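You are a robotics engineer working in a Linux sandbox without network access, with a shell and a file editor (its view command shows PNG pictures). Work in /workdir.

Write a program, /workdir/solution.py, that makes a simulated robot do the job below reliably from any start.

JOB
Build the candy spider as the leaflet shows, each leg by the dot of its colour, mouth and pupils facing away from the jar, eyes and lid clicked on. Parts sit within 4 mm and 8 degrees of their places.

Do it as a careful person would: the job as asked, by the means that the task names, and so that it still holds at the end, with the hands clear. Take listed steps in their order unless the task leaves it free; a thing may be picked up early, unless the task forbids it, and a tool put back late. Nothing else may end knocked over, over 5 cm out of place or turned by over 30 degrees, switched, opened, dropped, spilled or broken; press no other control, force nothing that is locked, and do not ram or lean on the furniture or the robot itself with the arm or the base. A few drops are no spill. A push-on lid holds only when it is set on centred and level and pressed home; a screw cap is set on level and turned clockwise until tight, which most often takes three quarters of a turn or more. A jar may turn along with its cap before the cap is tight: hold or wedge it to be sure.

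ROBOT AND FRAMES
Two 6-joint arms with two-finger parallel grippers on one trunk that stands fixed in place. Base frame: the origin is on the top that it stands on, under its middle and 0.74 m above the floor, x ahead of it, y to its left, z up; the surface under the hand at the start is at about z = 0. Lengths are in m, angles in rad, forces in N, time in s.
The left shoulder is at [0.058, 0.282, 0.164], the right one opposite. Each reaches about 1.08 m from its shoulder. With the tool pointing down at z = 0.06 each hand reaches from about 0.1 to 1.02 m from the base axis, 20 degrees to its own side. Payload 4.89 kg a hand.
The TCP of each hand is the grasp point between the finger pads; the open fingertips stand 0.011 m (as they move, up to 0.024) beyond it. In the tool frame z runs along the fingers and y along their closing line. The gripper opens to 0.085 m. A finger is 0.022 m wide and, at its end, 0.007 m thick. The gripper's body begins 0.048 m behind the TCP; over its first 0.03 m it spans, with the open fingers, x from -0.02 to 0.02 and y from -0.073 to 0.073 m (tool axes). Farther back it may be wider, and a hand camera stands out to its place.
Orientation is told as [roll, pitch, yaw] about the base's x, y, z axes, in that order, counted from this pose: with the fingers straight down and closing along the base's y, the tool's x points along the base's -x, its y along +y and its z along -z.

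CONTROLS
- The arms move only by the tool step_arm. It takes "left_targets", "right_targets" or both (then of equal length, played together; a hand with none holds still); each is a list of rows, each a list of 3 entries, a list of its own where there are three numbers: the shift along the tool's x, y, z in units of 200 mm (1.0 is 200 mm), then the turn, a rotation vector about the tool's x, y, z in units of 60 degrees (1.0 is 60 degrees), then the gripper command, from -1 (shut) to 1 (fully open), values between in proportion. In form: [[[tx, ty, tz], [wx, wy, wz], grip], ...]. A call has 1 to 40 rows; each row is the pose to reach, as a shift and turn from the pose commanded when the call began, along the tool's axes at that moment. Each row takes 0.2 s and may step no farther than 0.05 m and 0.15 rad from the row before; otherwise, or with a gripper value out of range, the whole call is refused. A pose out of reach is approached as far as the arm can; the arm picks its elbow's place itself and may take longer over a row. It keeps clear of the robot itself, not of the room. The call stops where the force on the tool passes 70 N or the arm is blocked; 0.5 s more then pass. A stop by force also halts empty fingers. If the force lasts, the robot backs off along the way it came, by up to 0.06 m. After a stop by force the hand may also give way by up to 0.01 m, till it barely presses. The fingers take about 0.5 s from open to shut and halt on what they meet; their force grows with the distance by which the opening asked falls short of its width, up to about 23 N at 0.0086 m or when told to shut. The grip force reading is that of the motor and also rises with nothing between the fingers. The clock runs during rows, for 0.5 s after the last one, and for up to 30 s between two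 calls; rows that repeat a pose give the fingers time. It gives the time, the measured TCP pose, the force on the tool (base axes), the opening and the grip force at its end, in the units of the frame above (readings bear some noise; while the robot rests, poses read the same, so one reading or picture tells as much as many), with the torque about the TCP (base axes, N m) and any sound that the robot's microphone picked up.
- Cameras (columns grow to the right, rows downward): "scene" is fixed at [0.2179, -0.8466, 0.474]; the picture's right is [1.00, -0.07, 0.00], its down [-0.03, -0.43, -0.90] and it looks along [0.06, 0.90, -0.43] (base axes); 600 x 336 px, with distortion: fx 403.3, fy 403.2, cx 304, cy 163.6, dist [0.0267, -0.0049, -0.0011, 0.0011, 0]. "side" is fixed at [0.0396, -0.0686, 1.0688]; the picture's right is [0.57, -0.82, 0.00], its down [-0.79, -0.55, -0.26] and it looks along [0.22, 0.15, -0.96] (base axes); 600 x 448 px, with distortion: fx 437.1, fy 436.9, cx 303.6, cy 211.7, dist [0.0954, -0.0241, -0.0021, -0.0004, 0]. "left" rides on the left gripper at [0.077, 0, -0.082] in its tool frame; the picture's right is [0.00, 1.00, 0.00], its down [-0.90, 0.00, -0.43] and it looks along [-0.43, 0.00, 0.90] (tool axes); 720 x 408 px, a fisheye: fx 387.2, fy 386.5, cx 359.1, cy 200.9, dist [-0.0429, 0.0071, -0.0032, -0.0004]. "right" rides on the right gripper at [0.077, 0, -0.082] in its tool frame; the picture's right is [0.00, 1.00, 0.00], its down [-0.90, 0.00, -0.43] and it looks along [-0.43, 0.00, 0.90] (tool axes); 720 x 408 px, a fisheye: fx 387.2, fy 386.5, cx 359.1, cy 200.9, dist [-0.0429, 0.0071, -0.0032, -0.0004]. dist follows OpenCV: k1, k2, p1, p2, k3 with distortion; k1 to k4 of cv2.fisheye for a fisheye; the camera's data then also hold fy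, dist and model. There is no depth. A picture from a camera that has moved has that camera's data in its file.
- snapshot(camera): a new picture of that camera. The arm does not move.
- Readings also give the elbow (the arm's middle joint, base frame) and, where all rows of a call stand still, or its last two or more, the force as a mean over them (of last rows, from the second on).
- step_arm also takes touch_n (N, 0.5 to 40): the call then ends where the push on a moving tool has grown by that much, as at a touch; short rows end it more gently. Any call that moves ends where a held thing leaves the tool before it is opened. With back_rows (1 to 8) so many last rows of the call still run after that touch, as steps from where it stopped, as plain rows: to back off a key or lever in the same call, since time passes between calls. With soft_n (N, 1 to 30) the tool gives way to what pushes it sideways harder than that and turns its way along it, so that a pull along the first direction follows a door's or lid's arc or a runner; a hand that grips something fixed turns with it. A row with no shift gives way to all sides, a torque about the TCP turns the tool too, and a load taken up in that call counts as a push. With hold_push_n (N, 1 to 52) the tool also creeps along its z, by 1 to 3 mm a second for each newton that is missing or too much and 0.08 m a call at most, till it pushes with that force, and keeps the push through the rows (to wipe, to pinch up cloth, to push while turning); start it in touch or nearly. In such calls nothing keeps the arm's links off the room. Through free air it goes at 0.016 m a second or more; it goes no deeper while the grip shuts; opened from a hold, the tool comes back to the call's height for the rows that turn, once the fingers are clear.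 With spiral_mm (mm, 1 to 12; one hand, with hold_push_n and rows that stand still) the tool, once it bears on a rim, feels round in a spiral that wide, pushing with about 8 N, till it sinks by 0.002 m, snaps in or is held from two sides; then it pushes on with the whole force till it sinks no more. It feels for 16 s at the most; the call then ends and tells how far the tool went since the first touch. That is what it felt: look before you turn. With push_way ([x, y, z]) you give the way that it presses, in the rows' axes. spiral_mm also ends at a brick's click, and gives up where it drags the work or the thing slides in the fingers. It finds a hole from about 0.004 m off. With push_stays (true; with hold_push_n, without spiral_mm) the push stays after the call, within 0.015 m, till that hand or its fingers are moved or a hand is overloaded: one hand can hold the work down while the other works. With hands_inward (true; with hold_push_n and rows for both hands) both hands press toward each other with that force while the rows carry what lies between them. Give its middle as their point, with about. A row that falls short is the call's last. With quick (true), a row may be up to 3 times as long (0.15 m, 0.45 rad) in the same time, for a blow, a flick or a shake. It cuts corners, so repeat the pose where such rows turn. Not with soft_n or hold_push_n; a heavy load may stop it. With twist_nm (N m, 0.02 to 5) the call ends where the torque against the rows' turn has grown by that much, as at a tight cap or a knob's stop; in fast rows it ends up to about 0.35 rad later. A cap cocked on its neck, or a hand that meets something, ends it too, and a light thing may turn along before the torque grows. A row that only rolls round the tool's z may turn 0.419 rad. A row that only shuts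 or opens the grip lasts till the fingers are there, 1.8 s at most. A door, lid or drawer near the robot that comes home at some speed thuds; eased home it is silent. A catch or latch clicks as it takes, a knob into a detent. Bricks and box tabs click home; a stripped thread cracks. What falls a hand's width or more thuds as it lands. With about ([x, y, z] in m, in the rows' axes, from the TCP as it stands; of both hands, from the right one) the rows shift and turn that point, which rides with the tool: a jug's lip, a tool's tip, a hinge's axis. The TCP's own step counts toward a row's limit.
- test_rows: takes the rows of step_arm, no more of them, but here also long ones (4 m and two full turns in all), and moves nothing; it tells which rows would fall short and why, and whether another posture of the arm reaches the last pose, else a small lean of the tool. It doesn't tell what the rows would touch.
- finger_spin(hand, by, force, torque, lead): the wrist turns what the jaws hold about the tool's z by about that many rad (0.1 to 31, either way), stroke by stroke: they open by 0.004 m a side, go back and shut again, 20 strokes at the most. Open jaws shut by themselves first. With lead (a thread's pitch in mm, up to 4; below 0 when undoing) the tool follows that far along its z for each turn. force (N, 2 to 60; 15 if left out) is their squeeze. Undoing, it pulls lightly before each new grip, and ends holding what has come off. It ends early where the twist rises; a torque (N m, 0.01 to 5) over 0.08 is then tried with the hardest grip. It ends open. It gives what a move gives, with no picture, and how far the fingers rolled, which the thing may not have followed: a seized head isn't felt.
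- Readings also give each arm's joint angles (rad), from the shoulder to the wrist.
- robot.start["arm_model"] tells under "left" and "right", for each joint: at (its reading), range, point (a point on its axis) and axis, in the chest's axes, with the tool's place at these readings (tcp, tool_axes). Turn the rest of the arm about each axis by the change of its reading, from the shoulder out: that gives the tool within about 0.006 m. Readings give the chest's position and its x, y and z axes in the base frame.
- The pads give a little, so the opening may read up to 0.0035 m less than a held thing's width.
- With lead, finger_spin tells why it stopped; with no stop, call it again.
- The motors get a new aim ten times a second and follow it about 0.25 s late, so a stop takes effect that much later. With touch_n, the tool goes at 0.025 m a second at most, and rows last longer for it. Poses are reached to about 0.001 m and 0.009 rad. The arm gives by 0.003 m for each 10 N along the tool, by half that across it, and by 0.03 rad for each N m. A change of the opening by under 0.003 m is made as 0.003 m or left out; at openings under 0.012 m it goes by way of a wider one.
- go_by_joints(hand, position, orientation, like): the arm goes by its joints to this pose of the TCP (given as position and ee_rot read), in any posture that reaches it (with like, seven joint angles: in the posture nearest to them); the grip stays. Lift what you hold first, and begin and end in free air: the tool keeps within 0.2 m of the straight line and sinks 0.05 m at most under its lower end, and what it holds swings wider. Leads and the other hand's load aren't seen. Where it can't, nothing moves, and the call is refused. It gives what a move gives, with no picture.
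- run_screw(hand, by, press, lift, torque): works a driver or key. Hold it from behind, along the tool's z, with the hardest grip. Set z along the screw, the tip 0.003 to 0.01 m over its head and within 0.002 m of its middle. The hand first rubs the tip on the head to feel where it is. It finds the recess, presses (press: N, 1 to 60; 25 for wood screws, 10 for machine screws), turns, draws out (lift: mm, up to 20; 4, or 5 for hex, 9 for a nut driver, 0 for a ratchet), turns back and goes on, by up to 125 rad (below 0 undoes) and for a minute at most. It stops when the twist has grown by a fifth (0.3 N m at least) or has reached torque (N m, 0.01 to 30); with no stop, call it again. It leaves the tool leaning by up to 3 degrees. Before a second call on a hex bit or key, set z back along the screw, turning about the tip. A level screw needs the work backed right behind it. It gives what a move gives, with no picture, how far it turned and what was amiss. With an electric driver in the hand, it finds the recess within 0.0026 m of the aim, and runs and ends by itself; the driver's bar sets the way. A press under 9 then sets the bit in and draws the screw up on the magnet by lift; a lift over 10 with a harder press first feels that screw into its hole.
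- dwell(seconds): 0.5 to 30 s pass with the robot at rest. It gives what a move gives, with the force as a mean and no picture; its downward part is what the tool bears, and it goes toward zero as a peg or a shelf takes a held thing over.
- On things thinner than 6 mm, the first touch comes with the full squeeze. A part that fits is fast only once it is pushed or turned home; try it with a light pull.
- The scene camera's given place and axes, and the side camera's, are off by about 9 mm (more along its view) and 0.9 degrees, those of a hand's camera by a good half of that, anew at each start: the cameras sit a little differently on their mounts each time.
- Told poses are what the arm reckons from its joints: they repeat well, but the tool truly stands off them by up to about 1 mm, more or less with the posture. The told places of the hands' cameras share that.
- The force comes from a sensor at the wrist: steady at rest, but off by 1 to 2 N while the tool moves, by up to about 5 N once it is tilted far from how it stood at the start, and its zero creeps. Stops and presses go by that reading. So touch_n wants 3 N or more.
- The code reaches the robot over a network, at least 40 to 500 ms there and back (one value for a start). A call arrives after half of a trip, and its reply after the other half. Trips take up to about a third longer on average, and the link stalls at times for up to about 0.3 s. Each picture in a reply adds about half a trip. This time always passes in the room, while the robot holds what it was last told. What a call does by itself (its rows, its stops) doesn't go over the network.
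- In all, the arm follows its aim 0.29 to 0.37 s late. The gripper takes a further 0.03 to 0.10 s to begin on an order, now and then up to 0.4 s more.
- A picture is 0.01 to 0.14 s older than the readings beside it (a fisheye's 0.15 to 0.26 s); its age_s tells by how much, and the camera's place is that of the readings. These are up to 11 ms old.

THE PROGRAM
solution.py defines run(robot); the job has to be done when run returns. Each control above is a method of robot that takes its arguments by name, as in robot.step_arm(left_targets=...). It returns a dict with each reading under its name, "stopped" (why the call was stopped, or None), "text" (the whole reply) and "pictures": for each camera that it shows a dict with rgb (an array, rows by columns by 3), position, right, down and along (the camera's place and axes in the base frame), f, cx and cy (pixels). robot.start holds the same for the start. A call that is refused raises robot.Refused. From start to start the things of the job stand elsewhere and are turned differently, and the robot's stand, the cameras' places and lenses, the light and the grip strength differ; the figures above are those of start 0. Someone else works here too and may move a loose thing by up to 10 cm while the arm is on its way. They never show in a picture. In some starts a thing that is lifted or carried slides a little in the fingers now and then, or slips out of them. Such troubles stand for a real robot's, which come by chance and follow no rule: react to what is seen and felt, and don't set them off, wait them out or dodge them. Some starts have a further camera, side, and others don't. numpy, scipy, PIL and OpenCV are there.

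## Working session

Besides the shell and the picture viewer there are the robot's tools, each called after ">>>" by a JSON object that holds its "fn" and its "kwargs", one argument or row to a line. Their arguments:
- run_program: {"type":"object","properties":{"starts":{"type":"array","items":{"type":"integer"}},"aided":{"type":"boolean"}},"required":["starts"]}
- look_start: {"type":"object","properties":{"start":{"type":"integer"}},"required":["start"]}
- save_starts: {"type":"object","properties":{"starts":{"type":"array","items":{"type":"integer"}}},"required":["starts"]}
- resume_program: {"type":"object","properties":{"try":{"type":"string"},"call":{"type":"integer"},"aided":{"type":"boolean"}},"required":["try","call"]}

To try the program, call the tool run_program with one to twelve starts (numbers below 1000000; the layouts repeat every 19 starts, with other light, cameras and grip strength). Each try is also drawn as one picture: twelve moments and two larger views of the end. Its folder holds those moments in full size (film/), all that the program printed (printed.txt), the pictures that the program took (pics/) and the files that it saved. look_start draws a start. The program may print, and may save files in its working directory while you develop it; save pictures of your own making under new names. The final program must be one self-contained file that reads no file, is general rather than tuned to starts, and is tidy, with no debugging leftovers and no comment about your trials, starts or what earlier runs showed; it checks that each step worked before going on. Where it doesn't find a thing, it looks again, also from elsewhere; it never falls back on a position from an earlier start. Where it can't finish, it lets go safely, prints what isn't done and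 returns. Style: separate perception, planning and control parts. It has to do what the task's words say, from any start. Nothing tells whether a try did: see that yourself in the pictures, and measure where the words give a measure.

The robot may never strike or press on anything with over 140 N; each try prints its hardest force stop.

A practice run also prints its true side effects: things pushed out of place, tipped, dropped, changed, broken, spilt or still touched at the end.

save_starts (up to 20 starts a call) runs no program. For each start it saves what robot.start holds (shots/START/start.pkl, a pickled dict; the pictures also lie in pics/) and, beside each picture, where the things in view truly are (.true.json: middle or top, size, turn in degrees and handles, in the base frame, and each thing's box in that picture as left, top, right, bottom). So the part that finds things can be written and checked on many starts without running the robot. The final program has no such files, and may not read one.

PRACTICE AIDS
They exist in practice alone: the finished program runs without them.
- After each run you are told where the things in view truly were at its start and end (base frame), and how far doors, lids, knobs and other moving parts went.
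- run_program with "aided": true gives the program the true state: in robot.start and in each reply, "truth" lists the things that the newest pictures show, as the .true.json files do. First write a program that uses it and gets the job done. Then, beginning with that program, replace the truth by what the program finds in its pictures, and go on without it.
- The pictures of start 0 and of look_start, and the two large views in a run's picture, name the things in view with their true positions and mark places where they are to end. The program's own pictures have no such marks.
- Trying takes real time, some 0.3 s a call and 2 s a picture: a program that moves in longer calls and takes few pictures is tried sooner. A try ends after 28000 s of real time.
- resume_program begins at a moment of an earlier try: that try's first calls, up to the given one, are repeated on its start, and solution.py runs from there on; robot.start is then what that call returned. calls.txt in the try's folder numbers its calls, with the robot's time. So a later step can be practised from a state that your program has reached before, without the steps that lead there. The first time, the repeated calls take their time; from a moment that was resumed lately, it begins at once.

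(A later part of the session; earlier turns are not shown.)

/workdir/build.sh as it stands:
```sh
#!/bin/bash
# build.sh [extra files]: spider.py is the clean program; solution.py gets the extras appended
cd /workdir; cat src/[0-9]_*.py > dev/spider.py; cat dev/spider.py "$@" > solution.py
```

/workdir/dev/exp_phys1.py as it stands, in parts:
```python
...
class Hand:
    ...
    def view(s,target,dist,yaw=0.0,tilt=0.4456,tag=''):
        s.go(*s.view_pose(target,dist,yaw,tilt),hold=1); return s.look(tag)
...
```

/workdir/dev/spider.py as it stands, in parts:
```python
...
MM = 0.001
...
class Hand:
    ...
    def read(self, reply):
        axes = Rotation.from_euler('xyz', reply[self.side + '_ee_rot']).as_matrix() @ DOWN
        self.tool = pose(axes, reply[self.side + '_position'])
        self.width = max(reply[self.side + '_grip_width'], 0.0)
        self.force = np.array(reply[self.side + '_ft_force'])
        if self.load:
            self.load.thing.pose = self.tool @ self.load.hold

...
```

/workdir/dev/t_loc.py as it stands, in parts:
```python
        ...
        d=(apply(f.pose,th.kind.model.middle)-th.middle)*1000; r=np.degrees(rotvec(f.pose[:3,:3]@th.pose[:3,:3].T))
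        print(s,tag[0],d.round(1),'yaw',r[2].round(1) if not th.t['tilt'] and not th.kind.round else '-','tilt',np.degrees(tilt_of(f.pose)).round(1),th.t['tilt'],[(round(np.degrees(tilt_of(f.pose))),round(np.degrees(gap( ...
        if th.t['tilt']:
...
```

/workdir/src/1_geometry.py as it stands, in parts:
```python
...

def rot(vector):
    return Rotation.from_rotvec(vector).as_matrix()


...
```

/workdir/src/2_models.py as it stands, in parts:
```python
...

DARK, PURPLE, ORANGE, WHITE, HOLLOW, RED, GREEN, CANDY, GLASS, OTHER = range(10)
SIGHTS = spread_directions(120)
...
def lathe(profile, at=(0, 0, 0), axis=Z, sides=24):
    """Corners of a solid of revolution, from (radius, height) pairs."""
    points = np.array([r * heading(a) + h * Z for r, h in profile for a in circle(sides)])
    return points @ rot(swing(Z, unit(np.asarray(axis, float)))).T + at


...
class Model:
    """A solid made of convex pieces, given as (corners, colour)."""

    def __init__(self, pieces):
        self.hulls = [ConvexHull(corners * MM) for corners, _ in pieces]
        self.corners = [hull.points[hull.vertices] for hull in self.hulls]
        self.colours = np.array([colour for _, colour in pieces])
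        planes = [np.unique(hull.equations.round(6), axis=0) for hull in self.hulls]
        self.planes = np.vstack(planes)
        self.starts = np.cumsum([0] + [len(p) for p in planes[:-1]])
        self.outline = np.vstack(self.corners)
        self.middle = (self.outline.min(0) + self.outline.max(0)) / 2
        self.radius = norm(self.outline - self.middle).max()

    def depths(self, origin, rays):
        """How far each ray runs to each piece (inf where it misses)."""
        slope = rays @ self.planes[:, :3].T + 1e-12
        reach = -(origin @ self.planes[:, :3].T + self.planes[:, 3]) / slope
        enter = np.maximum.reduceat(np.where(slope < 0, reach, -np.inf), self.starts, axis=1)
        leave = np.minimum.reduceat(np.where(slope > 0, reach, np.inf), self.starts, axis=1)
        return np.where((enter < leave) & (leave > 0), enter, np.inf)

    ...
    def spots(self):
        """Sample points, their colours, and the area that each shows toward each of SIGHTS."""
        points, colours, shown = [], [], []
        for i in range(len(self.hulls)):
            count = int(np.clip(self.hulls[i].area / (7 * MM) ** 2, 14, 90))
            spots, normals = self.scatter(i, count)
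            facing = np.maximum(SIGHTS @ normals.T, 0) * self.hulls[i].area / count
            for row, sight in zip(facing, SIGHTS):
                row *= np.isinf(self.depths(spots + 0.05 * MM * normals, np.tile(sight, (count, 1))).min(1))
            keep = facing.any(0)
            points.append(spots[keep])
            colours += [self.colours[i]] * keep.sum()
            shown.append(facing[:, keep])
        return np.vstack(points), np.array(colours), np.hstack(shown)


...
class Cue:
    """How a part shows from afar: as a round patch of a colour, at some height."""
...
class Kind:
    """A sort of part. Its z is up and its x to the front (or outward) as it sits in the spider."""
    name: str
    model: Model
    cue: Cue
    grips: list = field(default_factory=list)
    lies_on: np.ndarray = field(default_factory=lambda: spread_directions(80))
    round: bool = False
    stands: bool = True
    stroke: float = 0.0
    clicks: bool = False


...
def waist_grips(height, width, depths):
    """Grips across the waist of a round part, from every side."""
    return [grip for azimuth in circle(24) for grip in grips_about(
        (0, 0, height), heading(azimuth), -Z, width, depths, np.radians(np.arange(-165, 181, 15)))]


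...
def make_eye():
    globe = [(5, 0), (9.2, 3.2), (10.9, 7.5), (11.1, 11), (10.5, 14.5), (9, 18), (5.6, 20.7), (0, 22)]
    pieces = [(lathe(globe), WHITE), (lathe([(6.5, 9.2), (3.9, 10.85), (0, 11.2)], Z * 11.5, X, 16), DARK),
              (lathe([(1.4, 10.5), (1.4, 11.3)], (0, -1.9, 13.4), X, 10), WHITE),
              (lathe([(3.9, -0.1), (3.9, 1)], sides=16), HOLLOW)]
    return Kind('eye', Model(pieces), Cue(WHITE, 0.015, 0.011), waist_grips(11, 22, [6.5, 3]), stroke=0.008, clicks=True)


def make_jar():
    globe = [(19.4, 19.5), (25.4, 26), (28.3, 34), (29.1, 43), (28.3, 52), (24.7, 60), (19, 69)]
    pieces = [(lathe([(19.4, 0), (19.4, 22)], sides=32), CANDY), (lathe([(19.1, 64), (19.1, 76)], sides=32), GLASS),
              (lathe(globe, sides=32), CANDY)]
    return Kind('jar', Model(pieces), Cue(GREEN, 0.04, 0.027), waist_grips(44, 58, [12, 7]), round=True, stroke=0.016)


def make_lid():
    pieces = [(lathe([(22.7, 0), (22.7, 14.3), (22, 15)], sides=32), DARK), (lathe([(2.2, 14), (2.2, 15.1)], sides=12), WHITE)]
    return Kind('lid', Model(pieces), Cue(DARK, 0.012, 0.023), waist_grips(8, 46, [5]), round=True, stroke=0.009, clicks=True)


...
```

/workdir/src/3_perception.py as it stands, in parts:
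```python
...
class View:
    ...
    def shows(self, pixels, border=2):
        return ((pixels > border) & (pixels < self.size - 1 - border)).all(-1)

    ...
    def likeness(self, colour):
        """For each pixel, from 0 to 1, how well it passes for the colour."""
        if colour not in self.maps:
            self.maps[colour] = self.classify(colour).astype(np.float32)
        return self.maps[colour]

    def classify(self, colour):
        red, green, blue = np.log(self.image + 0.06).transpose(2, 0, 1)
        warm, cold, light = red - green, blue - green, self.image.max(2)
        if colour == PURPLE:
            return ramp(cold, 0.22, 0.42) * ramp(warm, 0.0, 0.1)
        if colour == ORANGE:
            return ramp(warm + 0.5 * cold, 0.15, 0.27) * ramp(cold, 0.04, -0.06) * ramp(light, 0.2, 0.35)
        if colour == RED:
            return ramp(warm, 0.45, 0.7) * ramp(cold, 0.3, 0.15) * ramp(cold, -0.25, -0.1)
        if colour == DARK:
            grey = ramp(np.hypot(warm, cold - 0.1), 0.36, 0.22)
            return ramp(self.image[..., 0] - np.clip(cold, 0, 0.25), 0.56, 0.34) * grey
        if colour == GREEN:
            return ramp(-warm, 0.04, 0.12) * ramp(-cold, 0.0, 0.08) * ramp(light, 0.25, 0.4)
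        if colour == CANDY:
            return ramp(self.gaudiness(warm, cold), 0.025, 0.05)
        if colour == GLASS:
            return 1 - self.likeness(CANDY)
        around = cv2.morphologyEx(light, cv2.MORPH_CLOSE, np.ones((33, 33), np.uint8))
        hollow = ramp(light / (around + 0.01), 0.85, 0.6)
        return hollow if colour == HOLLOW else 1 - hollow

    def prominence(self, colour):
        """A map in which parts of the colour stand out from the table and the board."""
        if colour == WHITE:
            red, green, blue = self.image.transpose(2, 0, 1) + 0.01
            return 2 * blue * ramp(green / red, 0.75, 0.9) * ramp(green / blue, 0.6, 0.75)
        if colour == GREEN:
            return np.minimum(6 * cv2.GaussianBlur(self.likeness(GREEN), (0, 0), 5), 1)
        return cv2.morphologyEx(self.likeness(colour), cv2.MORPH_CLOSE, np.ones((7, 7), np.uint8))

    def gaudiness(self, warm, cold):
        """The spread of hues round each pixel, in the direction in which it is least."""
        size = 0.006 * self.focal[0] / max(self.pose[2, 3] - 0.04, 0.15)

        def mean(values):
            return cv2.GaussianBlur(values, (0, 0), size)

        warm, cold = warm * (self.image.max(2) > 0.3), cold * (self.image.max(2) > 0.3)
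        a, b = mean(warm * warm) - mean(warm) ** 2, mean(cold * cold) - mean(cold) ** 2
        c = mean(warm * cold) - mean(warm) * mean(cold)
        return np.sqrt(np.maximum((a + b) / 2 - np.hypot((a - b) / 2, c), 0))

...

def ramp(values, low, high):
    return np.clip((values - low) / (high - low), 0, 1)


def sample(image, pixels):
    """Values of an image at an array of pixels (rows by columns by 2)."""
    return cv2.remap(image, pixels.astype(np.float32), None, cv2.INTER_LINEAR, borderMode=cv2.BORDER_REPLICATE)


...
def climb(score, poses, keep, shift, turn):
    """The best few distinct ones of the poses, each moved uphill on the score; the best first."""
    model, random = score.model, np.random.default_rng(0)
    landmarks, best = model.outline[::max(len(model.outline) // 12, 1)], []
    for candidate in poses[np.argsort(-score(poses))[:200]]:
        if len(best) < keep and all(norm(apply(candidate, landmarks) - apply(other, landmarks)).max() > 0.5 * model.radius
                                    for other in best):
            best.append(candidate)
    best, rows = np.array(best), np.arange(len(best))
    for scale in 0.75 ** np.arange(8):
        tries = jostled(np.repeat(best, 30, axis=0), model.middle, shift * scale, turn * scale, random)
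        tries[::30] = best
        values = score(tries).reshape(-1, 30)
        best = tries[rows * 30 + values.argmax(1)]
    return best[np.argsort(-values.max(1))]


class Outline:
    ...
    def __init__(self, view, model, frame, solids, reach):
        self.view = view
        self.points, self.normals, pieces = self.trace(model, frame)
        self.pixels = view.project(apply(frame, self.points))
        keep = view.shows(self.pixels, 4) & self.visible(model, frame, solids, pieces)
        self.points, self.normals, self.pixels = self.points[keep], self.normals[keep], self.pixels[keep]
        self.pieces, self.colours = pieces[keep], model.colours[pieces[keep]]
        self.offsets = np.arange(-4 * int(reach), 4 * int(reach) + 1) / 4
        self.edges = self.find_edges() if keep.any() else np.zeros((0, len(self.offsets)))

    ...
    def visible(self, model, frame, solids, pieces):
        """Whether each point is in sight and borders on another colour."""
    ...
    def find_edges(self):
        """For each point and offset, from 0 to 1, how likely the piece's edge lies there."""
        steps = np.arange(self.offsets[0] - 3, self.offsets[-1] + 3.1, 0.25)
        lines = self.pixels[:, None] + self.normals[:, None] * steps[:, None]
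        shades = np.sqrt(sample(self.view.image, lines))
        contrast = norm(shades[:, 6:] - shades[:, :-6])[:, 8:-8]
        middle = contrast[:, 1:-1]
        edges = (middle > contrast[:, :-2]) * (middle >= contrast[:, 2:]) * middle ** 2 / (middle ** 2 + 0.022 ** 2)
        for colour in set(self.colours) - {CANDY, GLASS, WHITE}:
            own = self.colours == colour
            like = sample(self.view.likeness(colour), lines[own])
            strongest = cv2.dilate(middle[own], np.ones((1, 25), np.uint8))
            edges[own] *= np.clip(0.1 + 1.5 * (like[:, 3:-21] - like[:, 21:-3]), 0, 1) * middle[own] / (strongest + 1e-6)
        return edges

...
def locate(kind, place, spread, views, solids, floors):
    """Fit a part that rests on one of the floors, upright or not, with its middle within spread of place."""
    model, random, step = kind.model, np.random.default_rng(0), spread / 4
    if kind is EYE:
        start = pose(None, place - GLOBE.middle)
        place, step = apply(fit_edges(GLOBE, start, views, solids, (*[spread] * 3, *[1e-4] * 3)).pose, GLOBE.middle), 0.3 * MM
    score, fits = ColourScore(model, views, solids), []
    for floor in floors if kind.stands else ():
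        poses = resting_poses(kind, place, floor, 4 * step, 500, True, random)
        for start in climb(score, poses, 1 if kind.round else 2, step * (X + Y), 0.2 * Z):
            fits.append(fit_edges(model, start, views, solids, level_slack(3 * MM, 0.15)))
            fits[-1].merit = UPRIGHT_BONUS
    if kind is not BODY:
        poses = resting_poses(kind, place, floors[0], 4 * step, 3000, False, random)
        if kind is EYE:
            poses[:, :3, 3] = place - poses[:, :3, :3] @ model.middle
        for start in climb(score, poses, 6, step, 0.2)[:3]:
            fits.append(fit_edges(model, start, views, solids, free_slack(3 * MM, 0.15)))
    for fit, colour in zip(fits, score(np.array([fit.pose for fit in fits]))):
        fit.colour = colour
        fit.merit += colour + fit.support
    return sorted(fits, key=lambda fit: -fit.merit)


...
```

View /workdir/v/ov.png

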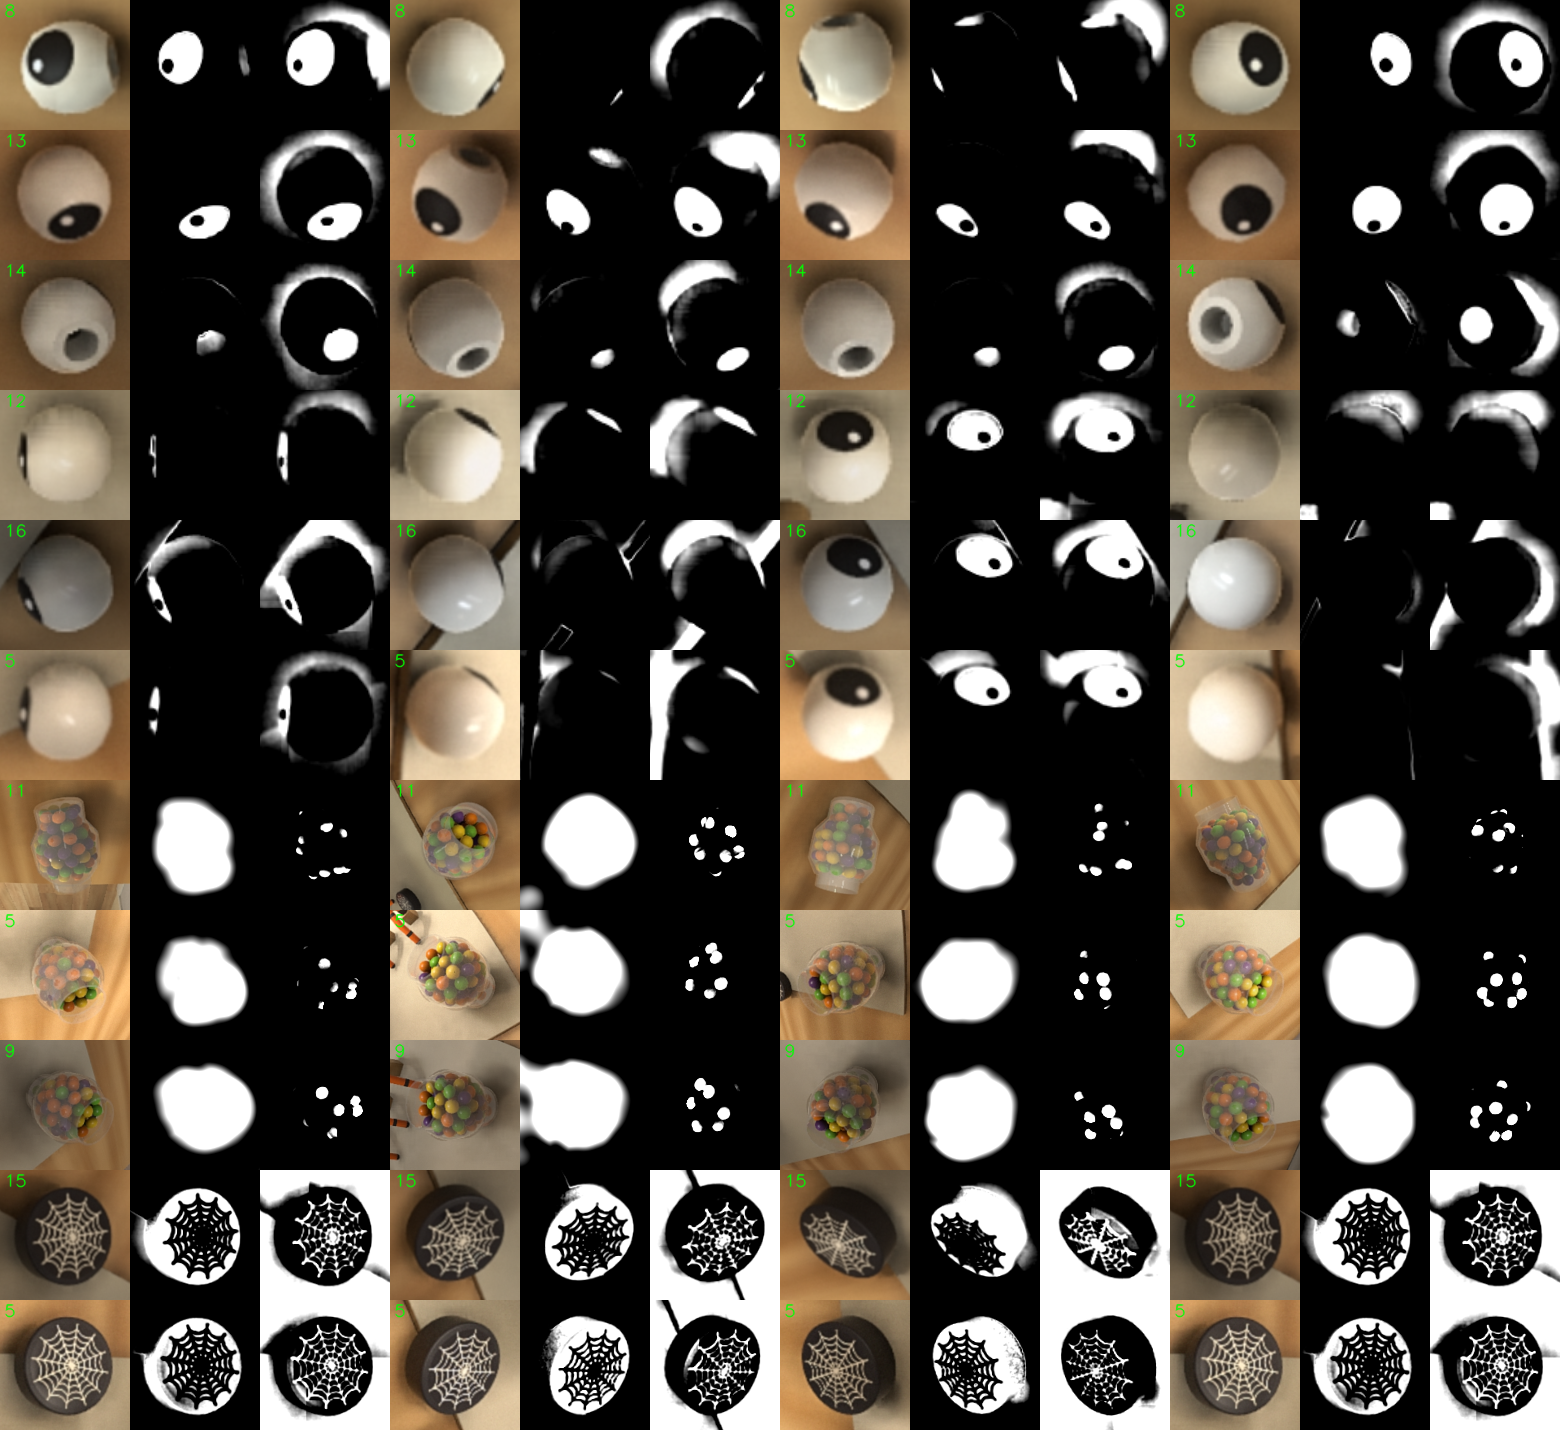

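```bash
cd /workdir && python - <<'E'
p='src/3_perception.py'; s=open(p).read()
a=s.index("        if colour == CANDY:"); b=s.index("    def prominence")
s=s[:a]+'''        if colour == CANDY:
            return self.gaudiness(warm, cold)
        if colour == GLASS:
            return np.full_like(light, 0.5)
        if colour == WHITE:
            return 1 - self.likeness(DARK)
        if colour == GLINT:
            return closed(self.likeness(DARK), 15) - self.likeness(DARK)
        if colour == WEB:
            return ramp(cv2.GaussianBlur(self.likeness(GLINT), (0, 0), 3), 0.05, 0.25)
        return ramp(light / (closed(light, 33) + 0.01), 0.85, 0.6)

'''+s[b:]
s=s.replace("return cv2.morphologyEx(self.likeness(colour), cv2.MORPH_CLOSE, np.ones((7, 7), np.uint8))","return closed(self.likeness(colour), 7)")
s=s.replace('''def sample(image''','''def disc(size):
    return cv2.getStructuringElement(cv2.MORPH_ELLIPSE, (int(size) | 1,) * 2)


def closed(image, size):
    """The image with its dark specks and lines, up to size, filled in."""
    return cv2.morphologyEx(image, cv2.MORPH_CLOSE, disc(size))


def sample(image''')
s=s.replace('''        """The spread of hues round each pixel, in the direction in which it is least."""''','''        """Where the hues round a pixel spread in every direction, as they do among the sweets."""''')
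s=s.replace("size = 0.006 * self.focal[0]","size = 0.005 * self.focal[0]")
s=s.replace("        return np.sqrt(np.maximum((a + b) / 2 - np.hypot((a - b) / 2, c), 0))","""        spread = np.sqrt(np.maximum((a + b) / 2 - np.hypot((a - b) / 2, c), 0))
        return cv2.erode(closed(ramp(spread, 0.02, 0.045), 3 * size), disc(1.5 * size))""")
s=s.replace("set(self.colours) - {CANDY, GLASS, WHITE}","set(self.colours) - {CANDY, GLASS, WHITE, WEB}")
s=s.replace("        self.pieces, self.colours = pieces[keep], model.colours[pieces[keep]]\n","        self.pieces, self.colours = pieces[keep], model.colours[pieces[keep]]\n")
s=s.replace("keep = view.shows(self.pixels, 4) & self.visible(model, frame, solids, pieces)","keep = view.shows(self.pixels, 4) & self.visible(model, frame, solids, pieces) & (model.colours[pieces] != WEB)")
s=s.replace("{CANDY, GLASS, WHITE, WEB}","{CANDY, GLASS, WHITE}")
open(p,'w').write(s)
p='src/2_models.py'; s=open(p).read()
s=s.replace("DARK, PURPLE, ORANGE, WHITE, HOLLOW, RED, GREEN, CANDY, GLASS, OTHER = range(10)","DARK, PURPLE, ORANGE, WHITE, GLINT, HOLLOW, WEB, RED, GREEN, CANDY, GLASS, OTHER = range(12)")
s=s.replace("pieces = [(lathe(globe), WHITE), (lathe([(6.5, 9.2), (3.9, 10.85), (0, 11.2)], Z * 11.5, X, 16), DARK),\n              (lathe([(1.4, 10.5), (1.4, 11.3)], (0, -1.9, 13.4), X, 10), WHITE),",
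"pieces = [(np.minimum(lathe(globe), (9.3, 99, 99)), WHITE),\n              (lathe([(6.5, 9.2), (3.9, 10.85), (0, 11.2)], Z * 11.5, X, 16), DARK),\n              (lathe([(1.5, 10.5), (1.5, 11.25)], (0, -1.9, 13.4), X, 10), GLINT),")
s=s.replace("(lathe([(2.2, 14), (2.2, 15.1)], sides=12), WHITE)]","(lathe([(18.5, 14), (18.5, 15.1)]), WEB)]")
s=s.replace("facing = np.maximum(SIGHTS @ normals.T, 0) *","facing = ramp(SIGHTS @ normals.T, 0.2, 1) *")
open(p,'w').write(s)
p='src/3_perception.py'; s=open(p).read()
s=s.replace('''def ramp(values, low, high):
    return np.clip((values - low) / (high - low), 0, 1)


''','')
open(p,'w').write(s)
p='src/1_geometry.py'; s=open(p).read()
s=s.replace('''def rot(vector)''','''def ramp(values, low, high):
    return np.clip((values - low) / (high - low), 0, 1)


def rot(vector)''')
open(p,'w').write(s)
E
./build.sh; (./py dev/t_loc.py eye > /tmp/o.txt 2>&1 & ./py dev/t_loc.py jar,lid > /tmp/p.txt 2>&1; wait); cat /tmp/o.txt; sort -k2,2 -s /tmp/p.txt
```

```text
11 eye [-0.  -0.1 -0. ] yaw 0.3 tilt 0.0 0 [(0, 0, 0.66, 0.7), (0, 0, 0.66, 0.7), (78, 78, 0.54, 0.73), (77, 77, 0.56, 0.7), (83, 84, 0.55, 0.68)] 1.2
11 eye [ 0.  -0.4  0.1] yaw -1.0 tilt 0.0 0 [(0, 0, 0.63, 0.74), (0, 0, 0.63, 0.74), (3, 3, 0.63, 0.77), (75, 76, 0.44, 0.8), (78, 78, 0.43, 0.77)] 1.1
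14 eye [-0.5  0.1 -0.1] yaw - tilt 169.1 168 [(169, 0, 0.54, 0.86), (168, 64, 0.53, 0.85), (88, 91, 0.55, 0.71), (0, 169, 0.5, 0.47), (0, 170, 0.47, 0.44)] 0.9
14 eye [-0.2 -0.   0. ] yaw -1.8 tilt 0.0 0 [(0, 0, 0.6, 0.73), (0, 0, 0.6, 0.73), (21, 21, 0.52, 0.79), (73, 74, 0.52, 0.68), (68, 68, 0.51, 0.68)] 1.1
4 eye [ 0.1 -0.1  0. ] yaw 0.3 tilt 0.1 0 [(0, 0, 0.61, 0.59), (0, 0, 0.61, 0.6), (28, 28, 0.53, 0.71), (33, 33, 0.57, 0.62), (58, 58, 0.52, 0.64)] 0.9
4 eye [ 0.2 -0.4  0. ] yaw -1.6 tilt 0.0 0 [(0, 0, 0.53, 0.71), (0, 0, 0.52, 0.71), (4, 4, 0.53, 0.72), (61, 61, 0.44, 0.72), (64, 64, 0.44, 0.72)] 1.0
0 eye [ 0.1 -0.2  0.1] yaw 0.8 tilt 0.1 0 [(0, 0, 0.61, 0.71), (0, 0, 0.61, 0.71), (21, 21, 0.55, 0.77), (43, 43, 0.47, 0.77), (75, 75, 0.46, 0.72)] 1.0
0 eye [0.1 0.1 0.1] yaw -0.1 tilt 0.0 0 [(0, 0, 0.61, 0.74), (0, 0, 0.6, 0.74), (68, 68, 0.55, 0.77), (13, 13, 0.57, 0.75), (76, 76, 0.54, 0.74)] 1.3
12 eye [-0.2  0.1 -0. ] yaw 1.5 tilt 0.1 0 [(0, 0, 0.64, 0.7), (0, 0, 0.63, 0.67), (20, 20, 0.53, 0.76), (20, 20, 0.53, 0.76), (92, 166, 0.55, 0.66)] 1.0
12 eye [-0.3  0.2  0.2] yaw 0.4 tilt 0.1 0 [(0, 0, 0.63, 0.56), (3, 3, 0.62, 0.56), (0, 151, 0.6, 0.52), (72, 72, 0.47, 0.63), (74, 74, 0.46, 0.57)] 1.1
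13 eye [ 0.1 -0.7 -0.5] yaw -0.1 tilt 0.1 0 [(0, 0, 0.59, 0.69), (0, 0, 0.58, 0.69), (23, 23, 0.51, 0.77), (22, 22, 0.5, 0.77), (80, 80, 0.5, 0.72)] 0.9
13 eye [ 0.6 -0.  -1.4] yaw - tilt 155.6 77 [(156, 0, 0.45, 0.75), (162, 168, 0.42, 0.72), (162, 137, 0.41, 0.5), (0, 176, 0.38, 0.31), (0, 171, 0.36, 0.27)] 1.2
15 eye [-0.1  0.3  0.3] yaw -0.5 tilt 0.1 0 [(0, 0, 0.61, 0.66), (0, 0, 0.6, 0.67), (6, 6, 0.61, 0.67), (38, 38, 0.44, 0.76), (78, 78, 0.5, 0.7)] 1.0
15 eye [-0.4  0.3  0.3] yaw -2.2 tilt 0.1 0 [(0, 0, 0.58, 0.68), (0, 0, 0.57, 0.68), (54, 55, 0.49, 0.77), (69, 70, 0.47, 0.79), (37, 37, 0.51, 0.72)] 0.9
16 eye [-0.  -0.4 -0.1] yaw 0.2 tilt 0.0 0 [(0, 0, 0.53, 0.67), (0, 0, 0.53, 0.67), (26, 26, 0.47, 0.75), (27, 27, 0.47, 0.76), (33, 33, 0.46, 0.76), (0, 139, 0.29, 0.56), (0, 6, 0.27, 0.55)] 1.1
16 eye [ 0.  -0.7  0. ] yaw -1.4 tilt 0.1 0 [(0, 0, 0.56, 0.7), (0, 0, 0.56, 0.7), (28, 28, 0.5, 0.79), (52, 52, 0.49, 0.77), (66, 66, 0.43, 0.8)] 1.0
3 eye [-0.4 -0.2  0.2] yaw -2.3 tilt 0.1 0 [(0, 0, 0.57, 0.74), (0, 0, 0.57, 0.74), (62, 62, 0.48, 0.78), (75, 75, 0.48, 0.76), (74, 74, 0.49, 0.71)] 1.2
3 eye [-0.4 -0.1 -0.1] yaw -1.0 tilt 0.1 0 [(0, 0, 0.54, 0.74), (23, 23, 0.53, 0.74), (62, 62, 0.47, 0.75), (76, 76, 0.46, 0.75), (0, 30, 0.48, 0.56)] 1.0
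5 eye [-0.2  0.2 -0.7] yaw -0.5 tilt 0.0 0 [(0, 0, 0.57, 0.66), (0, 0, 0.57, 0.66), (61, 61, 0.46, 0.7), (63, 63, 0.45, 0.69), (62, 63, 0.41, 0.67)] 1.2
5 eye [-0.1 -0.4 -0.3] yaw 0.9 tilt 0.1 0 [(0, 0, 0.54, 0.74), (0, 0, 0.54, 0.74), (37, 37, 0.48, 0.77), (32, 32, 0.47, 0.77), (29, 30, 0.46, 0.77), (0, 17, 0.27, 0.67), (0, 11, 0.26, 0.63)] 1.2
8 eye [-0.2  0.1  0.1] yaw -5.3 tilt 0.0 0 [(0, 0, 0.54, 0.75), (0, 0, 0.53, 0.74), (6, 7, 0.54, 0.76), (4, 4, 0.54, 0.75), (68, 68, 0.4, 0.74), (0, 1, 0.34, 0.68), (0, 23, 0.31, 0.67)] 1.2
8 eye [0.7 1.2 0.1] yaw - tilt 113.9 77 [(114, 0, 0.46, 0.75), (0, 141, 0.41, 0.73), (11, 135, 0.43, 0.72), (0, 144, 0.42, 0.68), (65, 102, 0.47, 0.61)] 1.1
9 eye [ 0.1  0.3 -0.2] yaw 0.2 tilt 0.1 0 [(0, 0, 0.61, 0.72), (0, 0, 0.61, 0.72), (2, 2, 0.6, 0.72), (60, 61, 0.5, 0.79), (64, 64, 0.49, 0.79)] 1.0
9 eye [0.3 0.6 0.1] yaw 0.7 tilt 0.0 0 [(0, 0, 0.62, 0.56), (3, 3, 0.63, 0.57), (57, 57, 0.48, 0.61), (83, 83, 0.48, 0.59), (0, 104, 0.54, 0.37)] 1.0
11 jar [-0.2 -1.2 -1.5] yaw - tilt 106.7 73 [(107, 0, 0.44, 0.57), (84, 169, 0.34, 0.61), (95, 166, 0.32, 0.61), (0, 134, 0.26, 0.51)] 1.7
14 jar [-0.2  0.3 -0. ] yaw - tilt 179.4 0 [(179, 0, 0.45, 0.61), (0, 179, 0.57, 0.39), (167, 102, 0.37, 0.61), (164, 158, 0.35, 0.57)] 1.5
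4 jar [ 2.4 -0.1 -0.4] yaw - tilt 175.0 0 [(175, 0, 0.37, 0.47), (173, 94, 0.33, 0.46), (166, 68, 0.34, 0.44), (0, 175, 0.38, 0.23)] 1.6
0 jar [-0.1  0.4 -0.4] yaw - tilt 179.5 0 [(179, 0, 0.49, 0.51), (0, 180, 0.62, 0.33), (168, 119, 0.38, 0.51), (161, 165, 0.34, 0.5), (0, 179, 0.36, 0.28)] 1.9
12 jar [0.4 0.2 0.1] yaw - tilt 0.1 0 [(0, 0, 0.55, 0.39), (170, 178, 0.35, 0.57), (171, 179, 0.37, 0.55), (171, 178, 0.37, 0.55)] 1.4
13 jar [0.2 0.2 0. ] yaw - tilt 0.2 0 [(0, 0, 0.6, 0.39), (160, 175, 0.34, 0.55), (170, 174, 0.33, 0.56), (150, 175, 0.31, 0.57)] 1.6
15 jar [0.  0.1 0.2] yaw - tilt 0.2 0 [(0, 0, 0.5, 0.42), (168, 179, 0.31, 0.64), (177, 179, 0.32, 0.62), (171, 172, 0.3, 0.64)] 1.5
16 jar [-0.5  0.3 -0.2] yaw - tilt 0.2 0 [(0, 0, 0.55, 0.43), (158, 165, 0.38, 0.62), (166, 167, 0.32, 0.62), (91, 102, 0.29, 0.6)] 1.7
3 jar [0.1 0.1 0.1] yaw - tilt 0.3 0 [(0, 0, 0.56, 0.45), (178, 178, 0.41, 0.6), (170, 173, 0.35, 0.62), (165, 170, 0.34, 0.6)] 1.7
5 jar [-0.  -0.   0.2] yaw - tilt 0.1 0 [(0, 0, 0.61, 0.41), (175, 179, 0.39, 0.59), (176, 179, 0.4, 0.56), (175, 176, 0.38, 0.56)] 1.6
8 jar [-0.1 -0.4 -0. ] yaw - tilt 0.2 0 [(0, 0, 0.61, 0.3), (164, 180, 0.34, 0.49), (167, 167, 0.32, 0.49), (158, 170, 0.31, 0.46)] 1.8
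9 jar [0.2 0.  0.1] yaw - tilt 0.1 0 [(0, 0, 0.62, 0.41), (170, 173, 0.37, 0.6), (166, 176, 0.35, 0.62), (174, 178, 0.36, 0.58)] 1.5
11 lid [ 0.1  0.  -0.6] yaw - tilt 0.1 0 [(0, 0, 0.81, 1.44), (0, 61, 0.79, 1.4), (0, 149, 0.81, 1.33), (0, 58, 0.81, 1.23)] 0.7
14 lid [-0.2  0.1 -0.1] yaw - tilt 0.0 0 [(0, 0, 0.76, 1.24), (0, 0, 0.76, 1.25), (0, 87, 0.77, 1.22), (0, 24, 0.76, 1.18)] 0.6
4 lid [ 0.2 -0.2 -0.3] yaw - tilt 0.1 0 [(0, 0, 0.73, 1.48), (0, 53, 0.72, 1.41), (0, 179, 0.72, 1.37), (0, 99, 0.72, 1.31)] 0.6
0 lid [-0.4  0.1 -0.5] yaw - tilt 0.2 0 [(0, 0, 0.86, 1.47), (0, 143, 0.85, 1.42), (0, 33, 0.85, 1.38), (0, 176, 0.85, 1.38)] 0.5
12 lid [ 0.4  0.2 -0.8] yaw - tilt 0.8 0 [(1, 0, 0.85, 1.37), (0, 33, 0.85, 1.31), (1, 89, 0.84, 1.34), (1, 88, 0.86, 1.24)] 0.6
13 lid [ 0.2  0.1 -0.6] yaw - tilt 0.1 0 [(0, 0, 0.87, 1.47), (0, 2, 0.86, 1.48), (0, 90, 0.86, 1.4), (0, 171, 0.86, 1.36)] 0.6
15 lid [-0.   0.6 -0.4] yaw - tilt 13.7 14 [(14, 0, 0.67, 1.25), (14, 171, 0.66, 1.11), (14, 88, 0.66, 1.1), (0, 92, 0.26, 1.23), (0, 161, 0.31, 1.08)] 0.7
16 lid [-0.6  0.3 -0.4] yaw - tilt 0.0 0 [(0, 0, 0.83, 1.6), (0, 120, 0.83, 1.44), (0, 87, 0.83, 1.41), (0, 178, 0.84, 1.4)] 0.6
3 lid [ 0.  -0.1 -0.4] yaw - tilt 0.2 0 [(0, 0, 0.76, 1.41), (1, 1, 0.76, 1.4), (1, 179, 0.77, 1.35), (1, 147, 0.77, 1.31)] 0.6
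5 lid [ 0.1  0.2 -0.4] yaw - tilt 0.0 0 [(0, 0, 0.7, 1.49), (0, 133, 0.7, 1.52), (0, 119, 0.69, 1.4), (0, 61, 0.7, 1.33), (0, 87, 0.16, 1.1)] 0.8
8 lid [ 0.1 -0.  -0.1] yaw - tilt 0.1 0 [(0, 0, 0.85, 1.46), (0, 119, 0.84, 1.39), (0, 57, 0.85, 1.38), (0, 142, 0.85, 1.38)] 0.7
9 lid [ 0.  -0.  -0.6] yaw - tilt 0.1 0 [(0, 0, 0.75, 0.9), (1, 10, 0.76, 0.83), (0, 6, 0.76, 0.74), (0, 87, 0.76, 0.75)] 0.5
```

```bash
cd /workdir && python - <<'E'
p='src/3_perception.py'; s=open(p).read()
s=s.replace('''        if colour == GLASS:
            return np.full_like(light, 0.5)
        if colour == WHITE:
            return 1 - self.likeness(DARK)
''','''        if colour in (GLASS, WHITE):
            return np.full_like(light, 0.5)
''')
s=s.replace('''    model, random = score.model, np.random.default_rng(0)
    landmarks, best = model.outline[::max(len(model.outline) // 12, 1)], []
    for candidate in poses[np.argsort(-score(poses))[:200]]:''','''    model, random, best = score.model, np.random.default_rng(0), []
    landmarks = model.middle + model.radius * np.array([Z, -Z] if model.round else [Z, -Z, X, -X])
    for candidate in poses[np.argsort(-score(poses))[:300]]:''')
s=s.replace("climb(score, poses, 1 if kind.round else 2,","climb(score, poses, 1 if model.round else 2,")
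s=s.replace("climb(score, poses, 6, step, 0.2)[:3]","climb(score, poses, 10, step, 0.2)[:4]")
open(p,'w').write(s)
p='src/2_models.py'; s=open(p).read()
s=s.replace('''    def __init__(self, pieces):
''','''    def __init__(self, pieces, is_round=False):
        self.round = is_round
''')
s=s.replace("    round: bool = False\n","")
s=s.replace("Kind('jar', Model(pieces), Cue(GREEN, 0.04, 0.027), waist_grips(44, 58, [12, 7]), round=True,","Kind('jar', Model(pieces, True), Cue(GREEN, 0.04, 0.027), waist_grips(44, 58, [12, 7]),")
s=s.replace("Kind('lid', Model(pieces), Cue(DARK, 0.012, 0.023), waist_grips(8, 46, [5]), round=True,","Kind('lid', Model(pieces, True), Cue(DARK, 0.012, 0.023), waist_grips(8, 46, [5]),")
s=s.replace("                row *= np.isinf(self.depths(spots + 0.05 * MM * normals, np.tile(sight, (count, 1))).min(1))","                depths = self.depths(spots + 0.05 * MM * normals, np.tile(sight, (count, 1)))\n                row *= np.isinf(depths[:, self.colours != GLASS].min(1))")
s=s.replace("(24.7, 60), (19, 69)]","(24.7, 60), (20, 66)]").replace("(lathe([(19.1, 64), (19.1, 76)], sides=32), GLASS)","(lathe([(21, 64), (19.1, 69), (19.1, 76)], sides=32), GLASS)")
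open(p,'w').write(s)
E
sed -i 's/th.kind.round/th.kind.model.round/' dev/t_loc.py
./build.sh; (./py dev/t_loc.py eye > /tmp/o.txt 2>&1 & ./py dev/t_loc.py jar > /tmp/p.txt 2>&1; wait); cat /tmp/o.txt; sort -k2,2 -s /tmp/p.txt
```

```text
11 eye [-0.  -0.1  0. ] yaw 0.2 tilt 0.0 0 [(0, 0, 0.67, 0.04), (0, 0, 0.66, 0.04), (105, 176, 0.55, 0.12), (114, 178, 0.55, 0.12), (98, 157, 0.54, 0.09), (100, 162, 0.51, 0.05)] 1.3
11 eye [ 0.  -0.4  0.1] yaw -1.0 tilt 0.0 0 [(0, 0, 0.64, 0.06), (0, 0, 0.64, 0.06), (102, 180, 0.52, 0.14), (102, 175, 0.52, 0.12), (92, 178, 0.53, 0.1), (96, 165, 0.51, 0.1)] 1.2
14 eye [-0.5  0.1 -0.2] yaw - tilt 169.0 168 [(169, 0, 0.55, 0.3), (169, 36, 0.53, 0.24), (170, 46, 0.53, 0.2), (169, 130, 0.52, 0.19), (0, 171, 0.47, -0.11), (0, 169, 0.49, -0.14)] 1.1
14 eye [-0.2  0.1  0.1] yaw -3.2 tilt 20.4 0 [(20, 0, 0.6, 0.14), (0, 20, 0.6, 0.06), (0, 20, 0.6, 0.06), (96, 167, 0.53, 0.08), (94, 179, 0.52, 0.09), (93, 178, 0.53, 0.07)] 1.7
4 eye [ 0.1 -0.1  0. ] yaw 0.1 tilt 0.1 0 [(0, 0, 0.61, 0.06), (0, 3, 0.56, 0.01), (108, 169, 0.49, 0.12), (95, 149, 0.49, 0.11), (48, 48, 0.55, 0.05), (95, 178, 0.49, 0.09)] 1.4
4 eye [ 0.3 -0.3  0. ] yaw -1.8 tilt 0.0 0 [(0, 0, 0.52, 0.03), (0, 0, 0.52, 0.03), (99, 168, 0.42, 0.13), (99, 170, 0.44, 0.1), (98, 171, 0.44, 0.1), (101, 173, 0.43, 0.06)] 1.1
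0 eye [ 0.1 -0.2  0.1] yaw 0.7 tilt 0.1 0 [(0, 0, 0.61, 0.06), (0, 0, 0.61, 0.06), (17, 17, 0.61, 0.09), (105, 178, 0.56, 0.12), (1, 1, 0.61, 0.06), (97, 173, 0.5, 0.13)] 1.2
0 eye [0.1 0.1 0.1] yaw -0.1 tilt 0.0 0 [(0, 0, 0.61, 0.08), (0, 0, 0.6, 0.08), (29, 29, 0.54, 0.08), (101, 180, 0.49, 0.12), (105, 169, 0.48, 0.12), (97, 179, 0.51, 0.08)] 1.1
12 eye [-0.2  0.  -0. ] yaw 1.7 tilt 0.1 0 [(0, 0, 0.64, 0.01), (0, 0, 0.63, 0.01), (92, 163, 0.57, 0.08), (92, 170, 0.55, 0.07), (98, 176, 0.52, 0.07), (93, 156, 0.53, 0.06)] 1.0
12 eye [-0.3  0.2  0.2] yaw 0.5 tilt 0.1 0 [(0, 0, 0.64, 0.07), (0, 0, 0.63, 0.07), (100, 167, 0.55, 0.08), (100, 168, 0.55, 0.07), (91, 157, 0.49, 0.11), (91, 158, 0.5, 0.08)] 1.2
13 eye [ 0.1 -0.7 -0.5] yaw -0.2 tilt 0.1 0 [(0, 0, 0.59, 0.08), (0, 0, 0.58, 0.08), (107, 177, 0.49, 0.15), (108, 163, 0.46, 0.14), (101, 162, 0.44, 0.11), (98, 165, 0.47, 0.07)] 1.0
13 eye [ 0.4 -0.  -0.8] yaw - tilt 85.9 77 [(86, 0, 0.5, 0.34), (161, 171, 0.49, 0.24), (150, 141, 0.42, 0.25), (161, 161, 0.48, 0.18), (0, 86, 0.44, -0.16), (0, 86, 0.43, -0.16)] 1.3
15 eye [-0.1  0.3  0.2] yaw -0.3 tilt 0.1 0 [(0, 0, 0.61, 0.01), (0, 0, 0.6, 0.02), (103, 175, 0.51, 0.09), (102, 161, 0.49, 0.08), (104, 176, 0.49, 0.08), (102, 161, 0.49, 0.08)] 1.1
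15 eye [-0.4  0.3  0.3] yaw -2.2 tilt 0.1 0 [(0, 0, 0.58, 0.07), (0, 0, 0.57, 0.07), (101, 174, 0.46, 0.11), (102, 173, 0.46, 0.09), (97, 146, 0.47, 0.06), (100, 152, 0.43, 0.08)] 1.3
16 eye [-0.6 -0.  -0.3] yaw 104.6 tilt 107.3 0 [(107, 0, 0.55, 0.16), (107, 41, 0.54, 0.15), (108, 49, 0.54, 0.11), (104, 16, 0.53, 0.12), (0, 176, 0.54, 0.06), (0, 176, 0.54, 0.06), (0, 179, 0.28, -0.15), (0, 173, 0.24, -0.12)] 1.4
16 eye [-0.  -0.7  0.2] yaw -1.8 tilt 15.3 0 [(15, 0, 0.54, 0.12), (0, 15, 0.56, 0.04), (0, 15, 0.56, 0.04), (97, 171, 0.45, 0.1), (96, 178, 0.49, 0.04), (92, 165, 0.46, 0.07)] 1.2
3 eye [-0.2 -0.4  0.4] yaw -2.0 tilt 23.5 0 [(23, 0, 0.56, 0.12), (0, 24, 0.57, 0.05), (0, 24, 0.57, 0.05), (89, 172, 0.55, 0.06), (90, 177, 0.53, 0.06), (89, 177, 0.53, 0.06)] 1.5
3 eye [-0.4 -0.1 -0.1] yaw -1.0 tilt 0.1 0 [(0, 0, 0.55, 0.06), (0, 0, 0.54, 0.06), (110, 175, 0.5, 0.12), (102, 164, 0.47, 0.12), (91, 177, 0.48, 0.08), (103, 174, 0.44, 0.11)] 1.3
5 eye [-0.2  0.2 -0.7] yaw -0.5 tilt 0.0 0 [(0, 0, 0.57, 0.04), (0, 0, 0.57, 0.03), (102, 177, 0.47, 0.09), (98, 169, 0.47, 0.06), (98, 168, 0.49, 0.04), (96, 149, 0.46, 0.04)] 1.1
5 eye [-0.  -0.4 -0.3] yaw 1.0 tilt 0.0 0 [(0, 0, 0.54, 0.05), (0, 0, 0.54, 0.05), (105, 178, 0.45, 0.16), (105, 179, 0.49, 0.1), (25, 25, 0.49, 0.08), (94, 157, 0.44, 0.05), (0, 14, 0.26, 0.03), (0, 7, 0.29, -0.01)] 1.1
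8 eye [-0.1  0.1  0.1] yaw -5.1 tilt 0.0 0 [(0, 0, 0.53, 0.05), (10, 10, 0.53, 0.07), (96, 174, 0.52, 0.07), (104, 180, 0.46, 0.09), (96, 163, 0.45, 0.07), (0, 28, 0.46, -0.03), (0, 24, 0.32, 0.0), (0, 28, 0.34, -0.02)] 1.1
8 eye [0.2 0.6 0.5] yaw - tilt 81.2 77 [(81, 0, 0.52, 0.21), (78, 4, 0.52, 0.18), (114, 143, 0.5, 0.17), (140, 117, 0.42, 0.2), (0, 87, 0.42, 0.04), (0, 88, 0.41, 0.04)] 1.0
9 eye [ 0.1  0.3 -0.2] yaw 0.0 tilt 0.1 0 [(0, 0, 0.61, 0.05), (0, 0, 0.61, 0.05), (2, 2, 0.61, 0.06), (48, 48, 0.53, 0.11), (93, 168, 0.48, 0.07), (91, 171, 0.48, 0.06)] 0.9
9 eye [0.3 0.5 0.1] yaw 0.7 tilt 0.0 0 [(0, 0, 0.61, 0.11), (0, 0, 0.62, 0.1), (30, 30, 0.57, 0.12), (96, 177, 0.49, 0.16), (103, 162, 0.48, 0.16), (103, 174, 0.48, 0.14)] 0.9
11 jar [ 0.2 -0.7 -1.7] yaw - tilt 69.9 73 [(70, 0, 0.45, 0.66), (69, 52, 0.45, 0.64), (74, 33, 0.32, 0.71), (65, 20, 0.38, 0.63), (0, 159, 0.24, 0.49)] 2.1
14 jar [-0.1  0.2  0.2] yaw - tilt 0.1 0 [(0, 0, 0.55, 0.56), (9, 29, 0.33, 0.62), (8, 154, 0.33, 0.6), (7, 157, 0.32, 0.6), (5, 66, 0.34, 0.58)] 2.3
4 jar [ 2.4 -0.3 -0.3] yaw - tilt 0.3 0 [(0, 0, 0.42, 0.36), (2, 79, 0.34, 0.46), (28, 43, 0.25, 0.48), (53, 140, 0.23, 0.45), (42, 139, 0.24, 0.44)] 1.7
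0 jar [-0.2  0.2 -0.1] yaw - tilt 0.2 0 [(0, 0, 0.59, 0.48), (5, 48, 0.51, 0.5), (19, 56, 0.35, 0.52), (14, 63, 0.34, 0.5), (71, 135, 0.28, 0.55)] 1.9
12 jar [0.5 0.3 0.1] yaw - tilt 0.1 0 [(0, 0, 0.53, 0.54), (16, 114, 0.36, 0.57), (57, 158, 0.33, 0.56), (11, 137, 0.32, 0.56), (63, 74, 0.33, 0.54)] 2.1
13 jar [0.2 0.2 0.1] yaw - tilt 0.2 0 [(0, 0, 0.58, 0.5), (18, 135, 0.3, 0.56), (33, 121, 0.27, 0.57), (29, 78, 0.28, 0.53), (67, 80, 0.24, 0.55)] 2.0
15 jar [0.  0.1 0.2] yaw - tilt 0.2 0 [(0, 0, 0.5, 0.58), (1, 52, 0.31, 0.6), (4, 28, 0.29, 0.61), (17, 169, 0.28, 0.61), (8, 130, 0.27, 0.62)] 2.2
16 jar [-5.1  2.4  4.8] yaw - tilt 79.1 0 [(79, 0, 0.3, 0.66), (94, 23, 0.29, 0.63), (70, 21, 0.28, 0.62), (0, 121, 0.28, 0.54), (57, 32, 0.26, 0.59)] 1.9
3 jar [0.2 0.1 0.1] yaw - tilt 0.3 0 [(0, 0, 0.54, 0.55), (3, 126, 0.34, 0.6), (8, 95, 0.34, 0.59), (11, 105, 0.28, 0.59), (21, 62, 0.28, 0.54)] 1.9
5 jar [-0.  -0.   0.2] yaw - tilt 0.1 0 [(0, 0, 0.59, 0.56), (9, 117, 0.33, 0.58), (4, 26, 0.34, 0.57), (22, 89, 0.29, 0.58), (63, 77, 0.29, 0.57)] 2.1
8 jar [ 1.3  0.1 -0.8] yaw - tilt 0.3 0 [(0, 0, 0.41, 0.44), (8, 145, 0.31, 0.49), (14, 91, 0.28, 0.51), (30, 124, 0.26, 0.5), (58, 96, 0.23, 0.51)] 1.9
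9 jar [ 1.2  1.2 -0.7] yaw - tilt 0.4 0 [(0, 0, 0.45, 0.56), (1, 14, 0.37, 0.61), (12, 29, 0.33, 0.61), (9, 125, 0.32, 0.6), (4, 172, 0.3, 0.58)] 1.9
```

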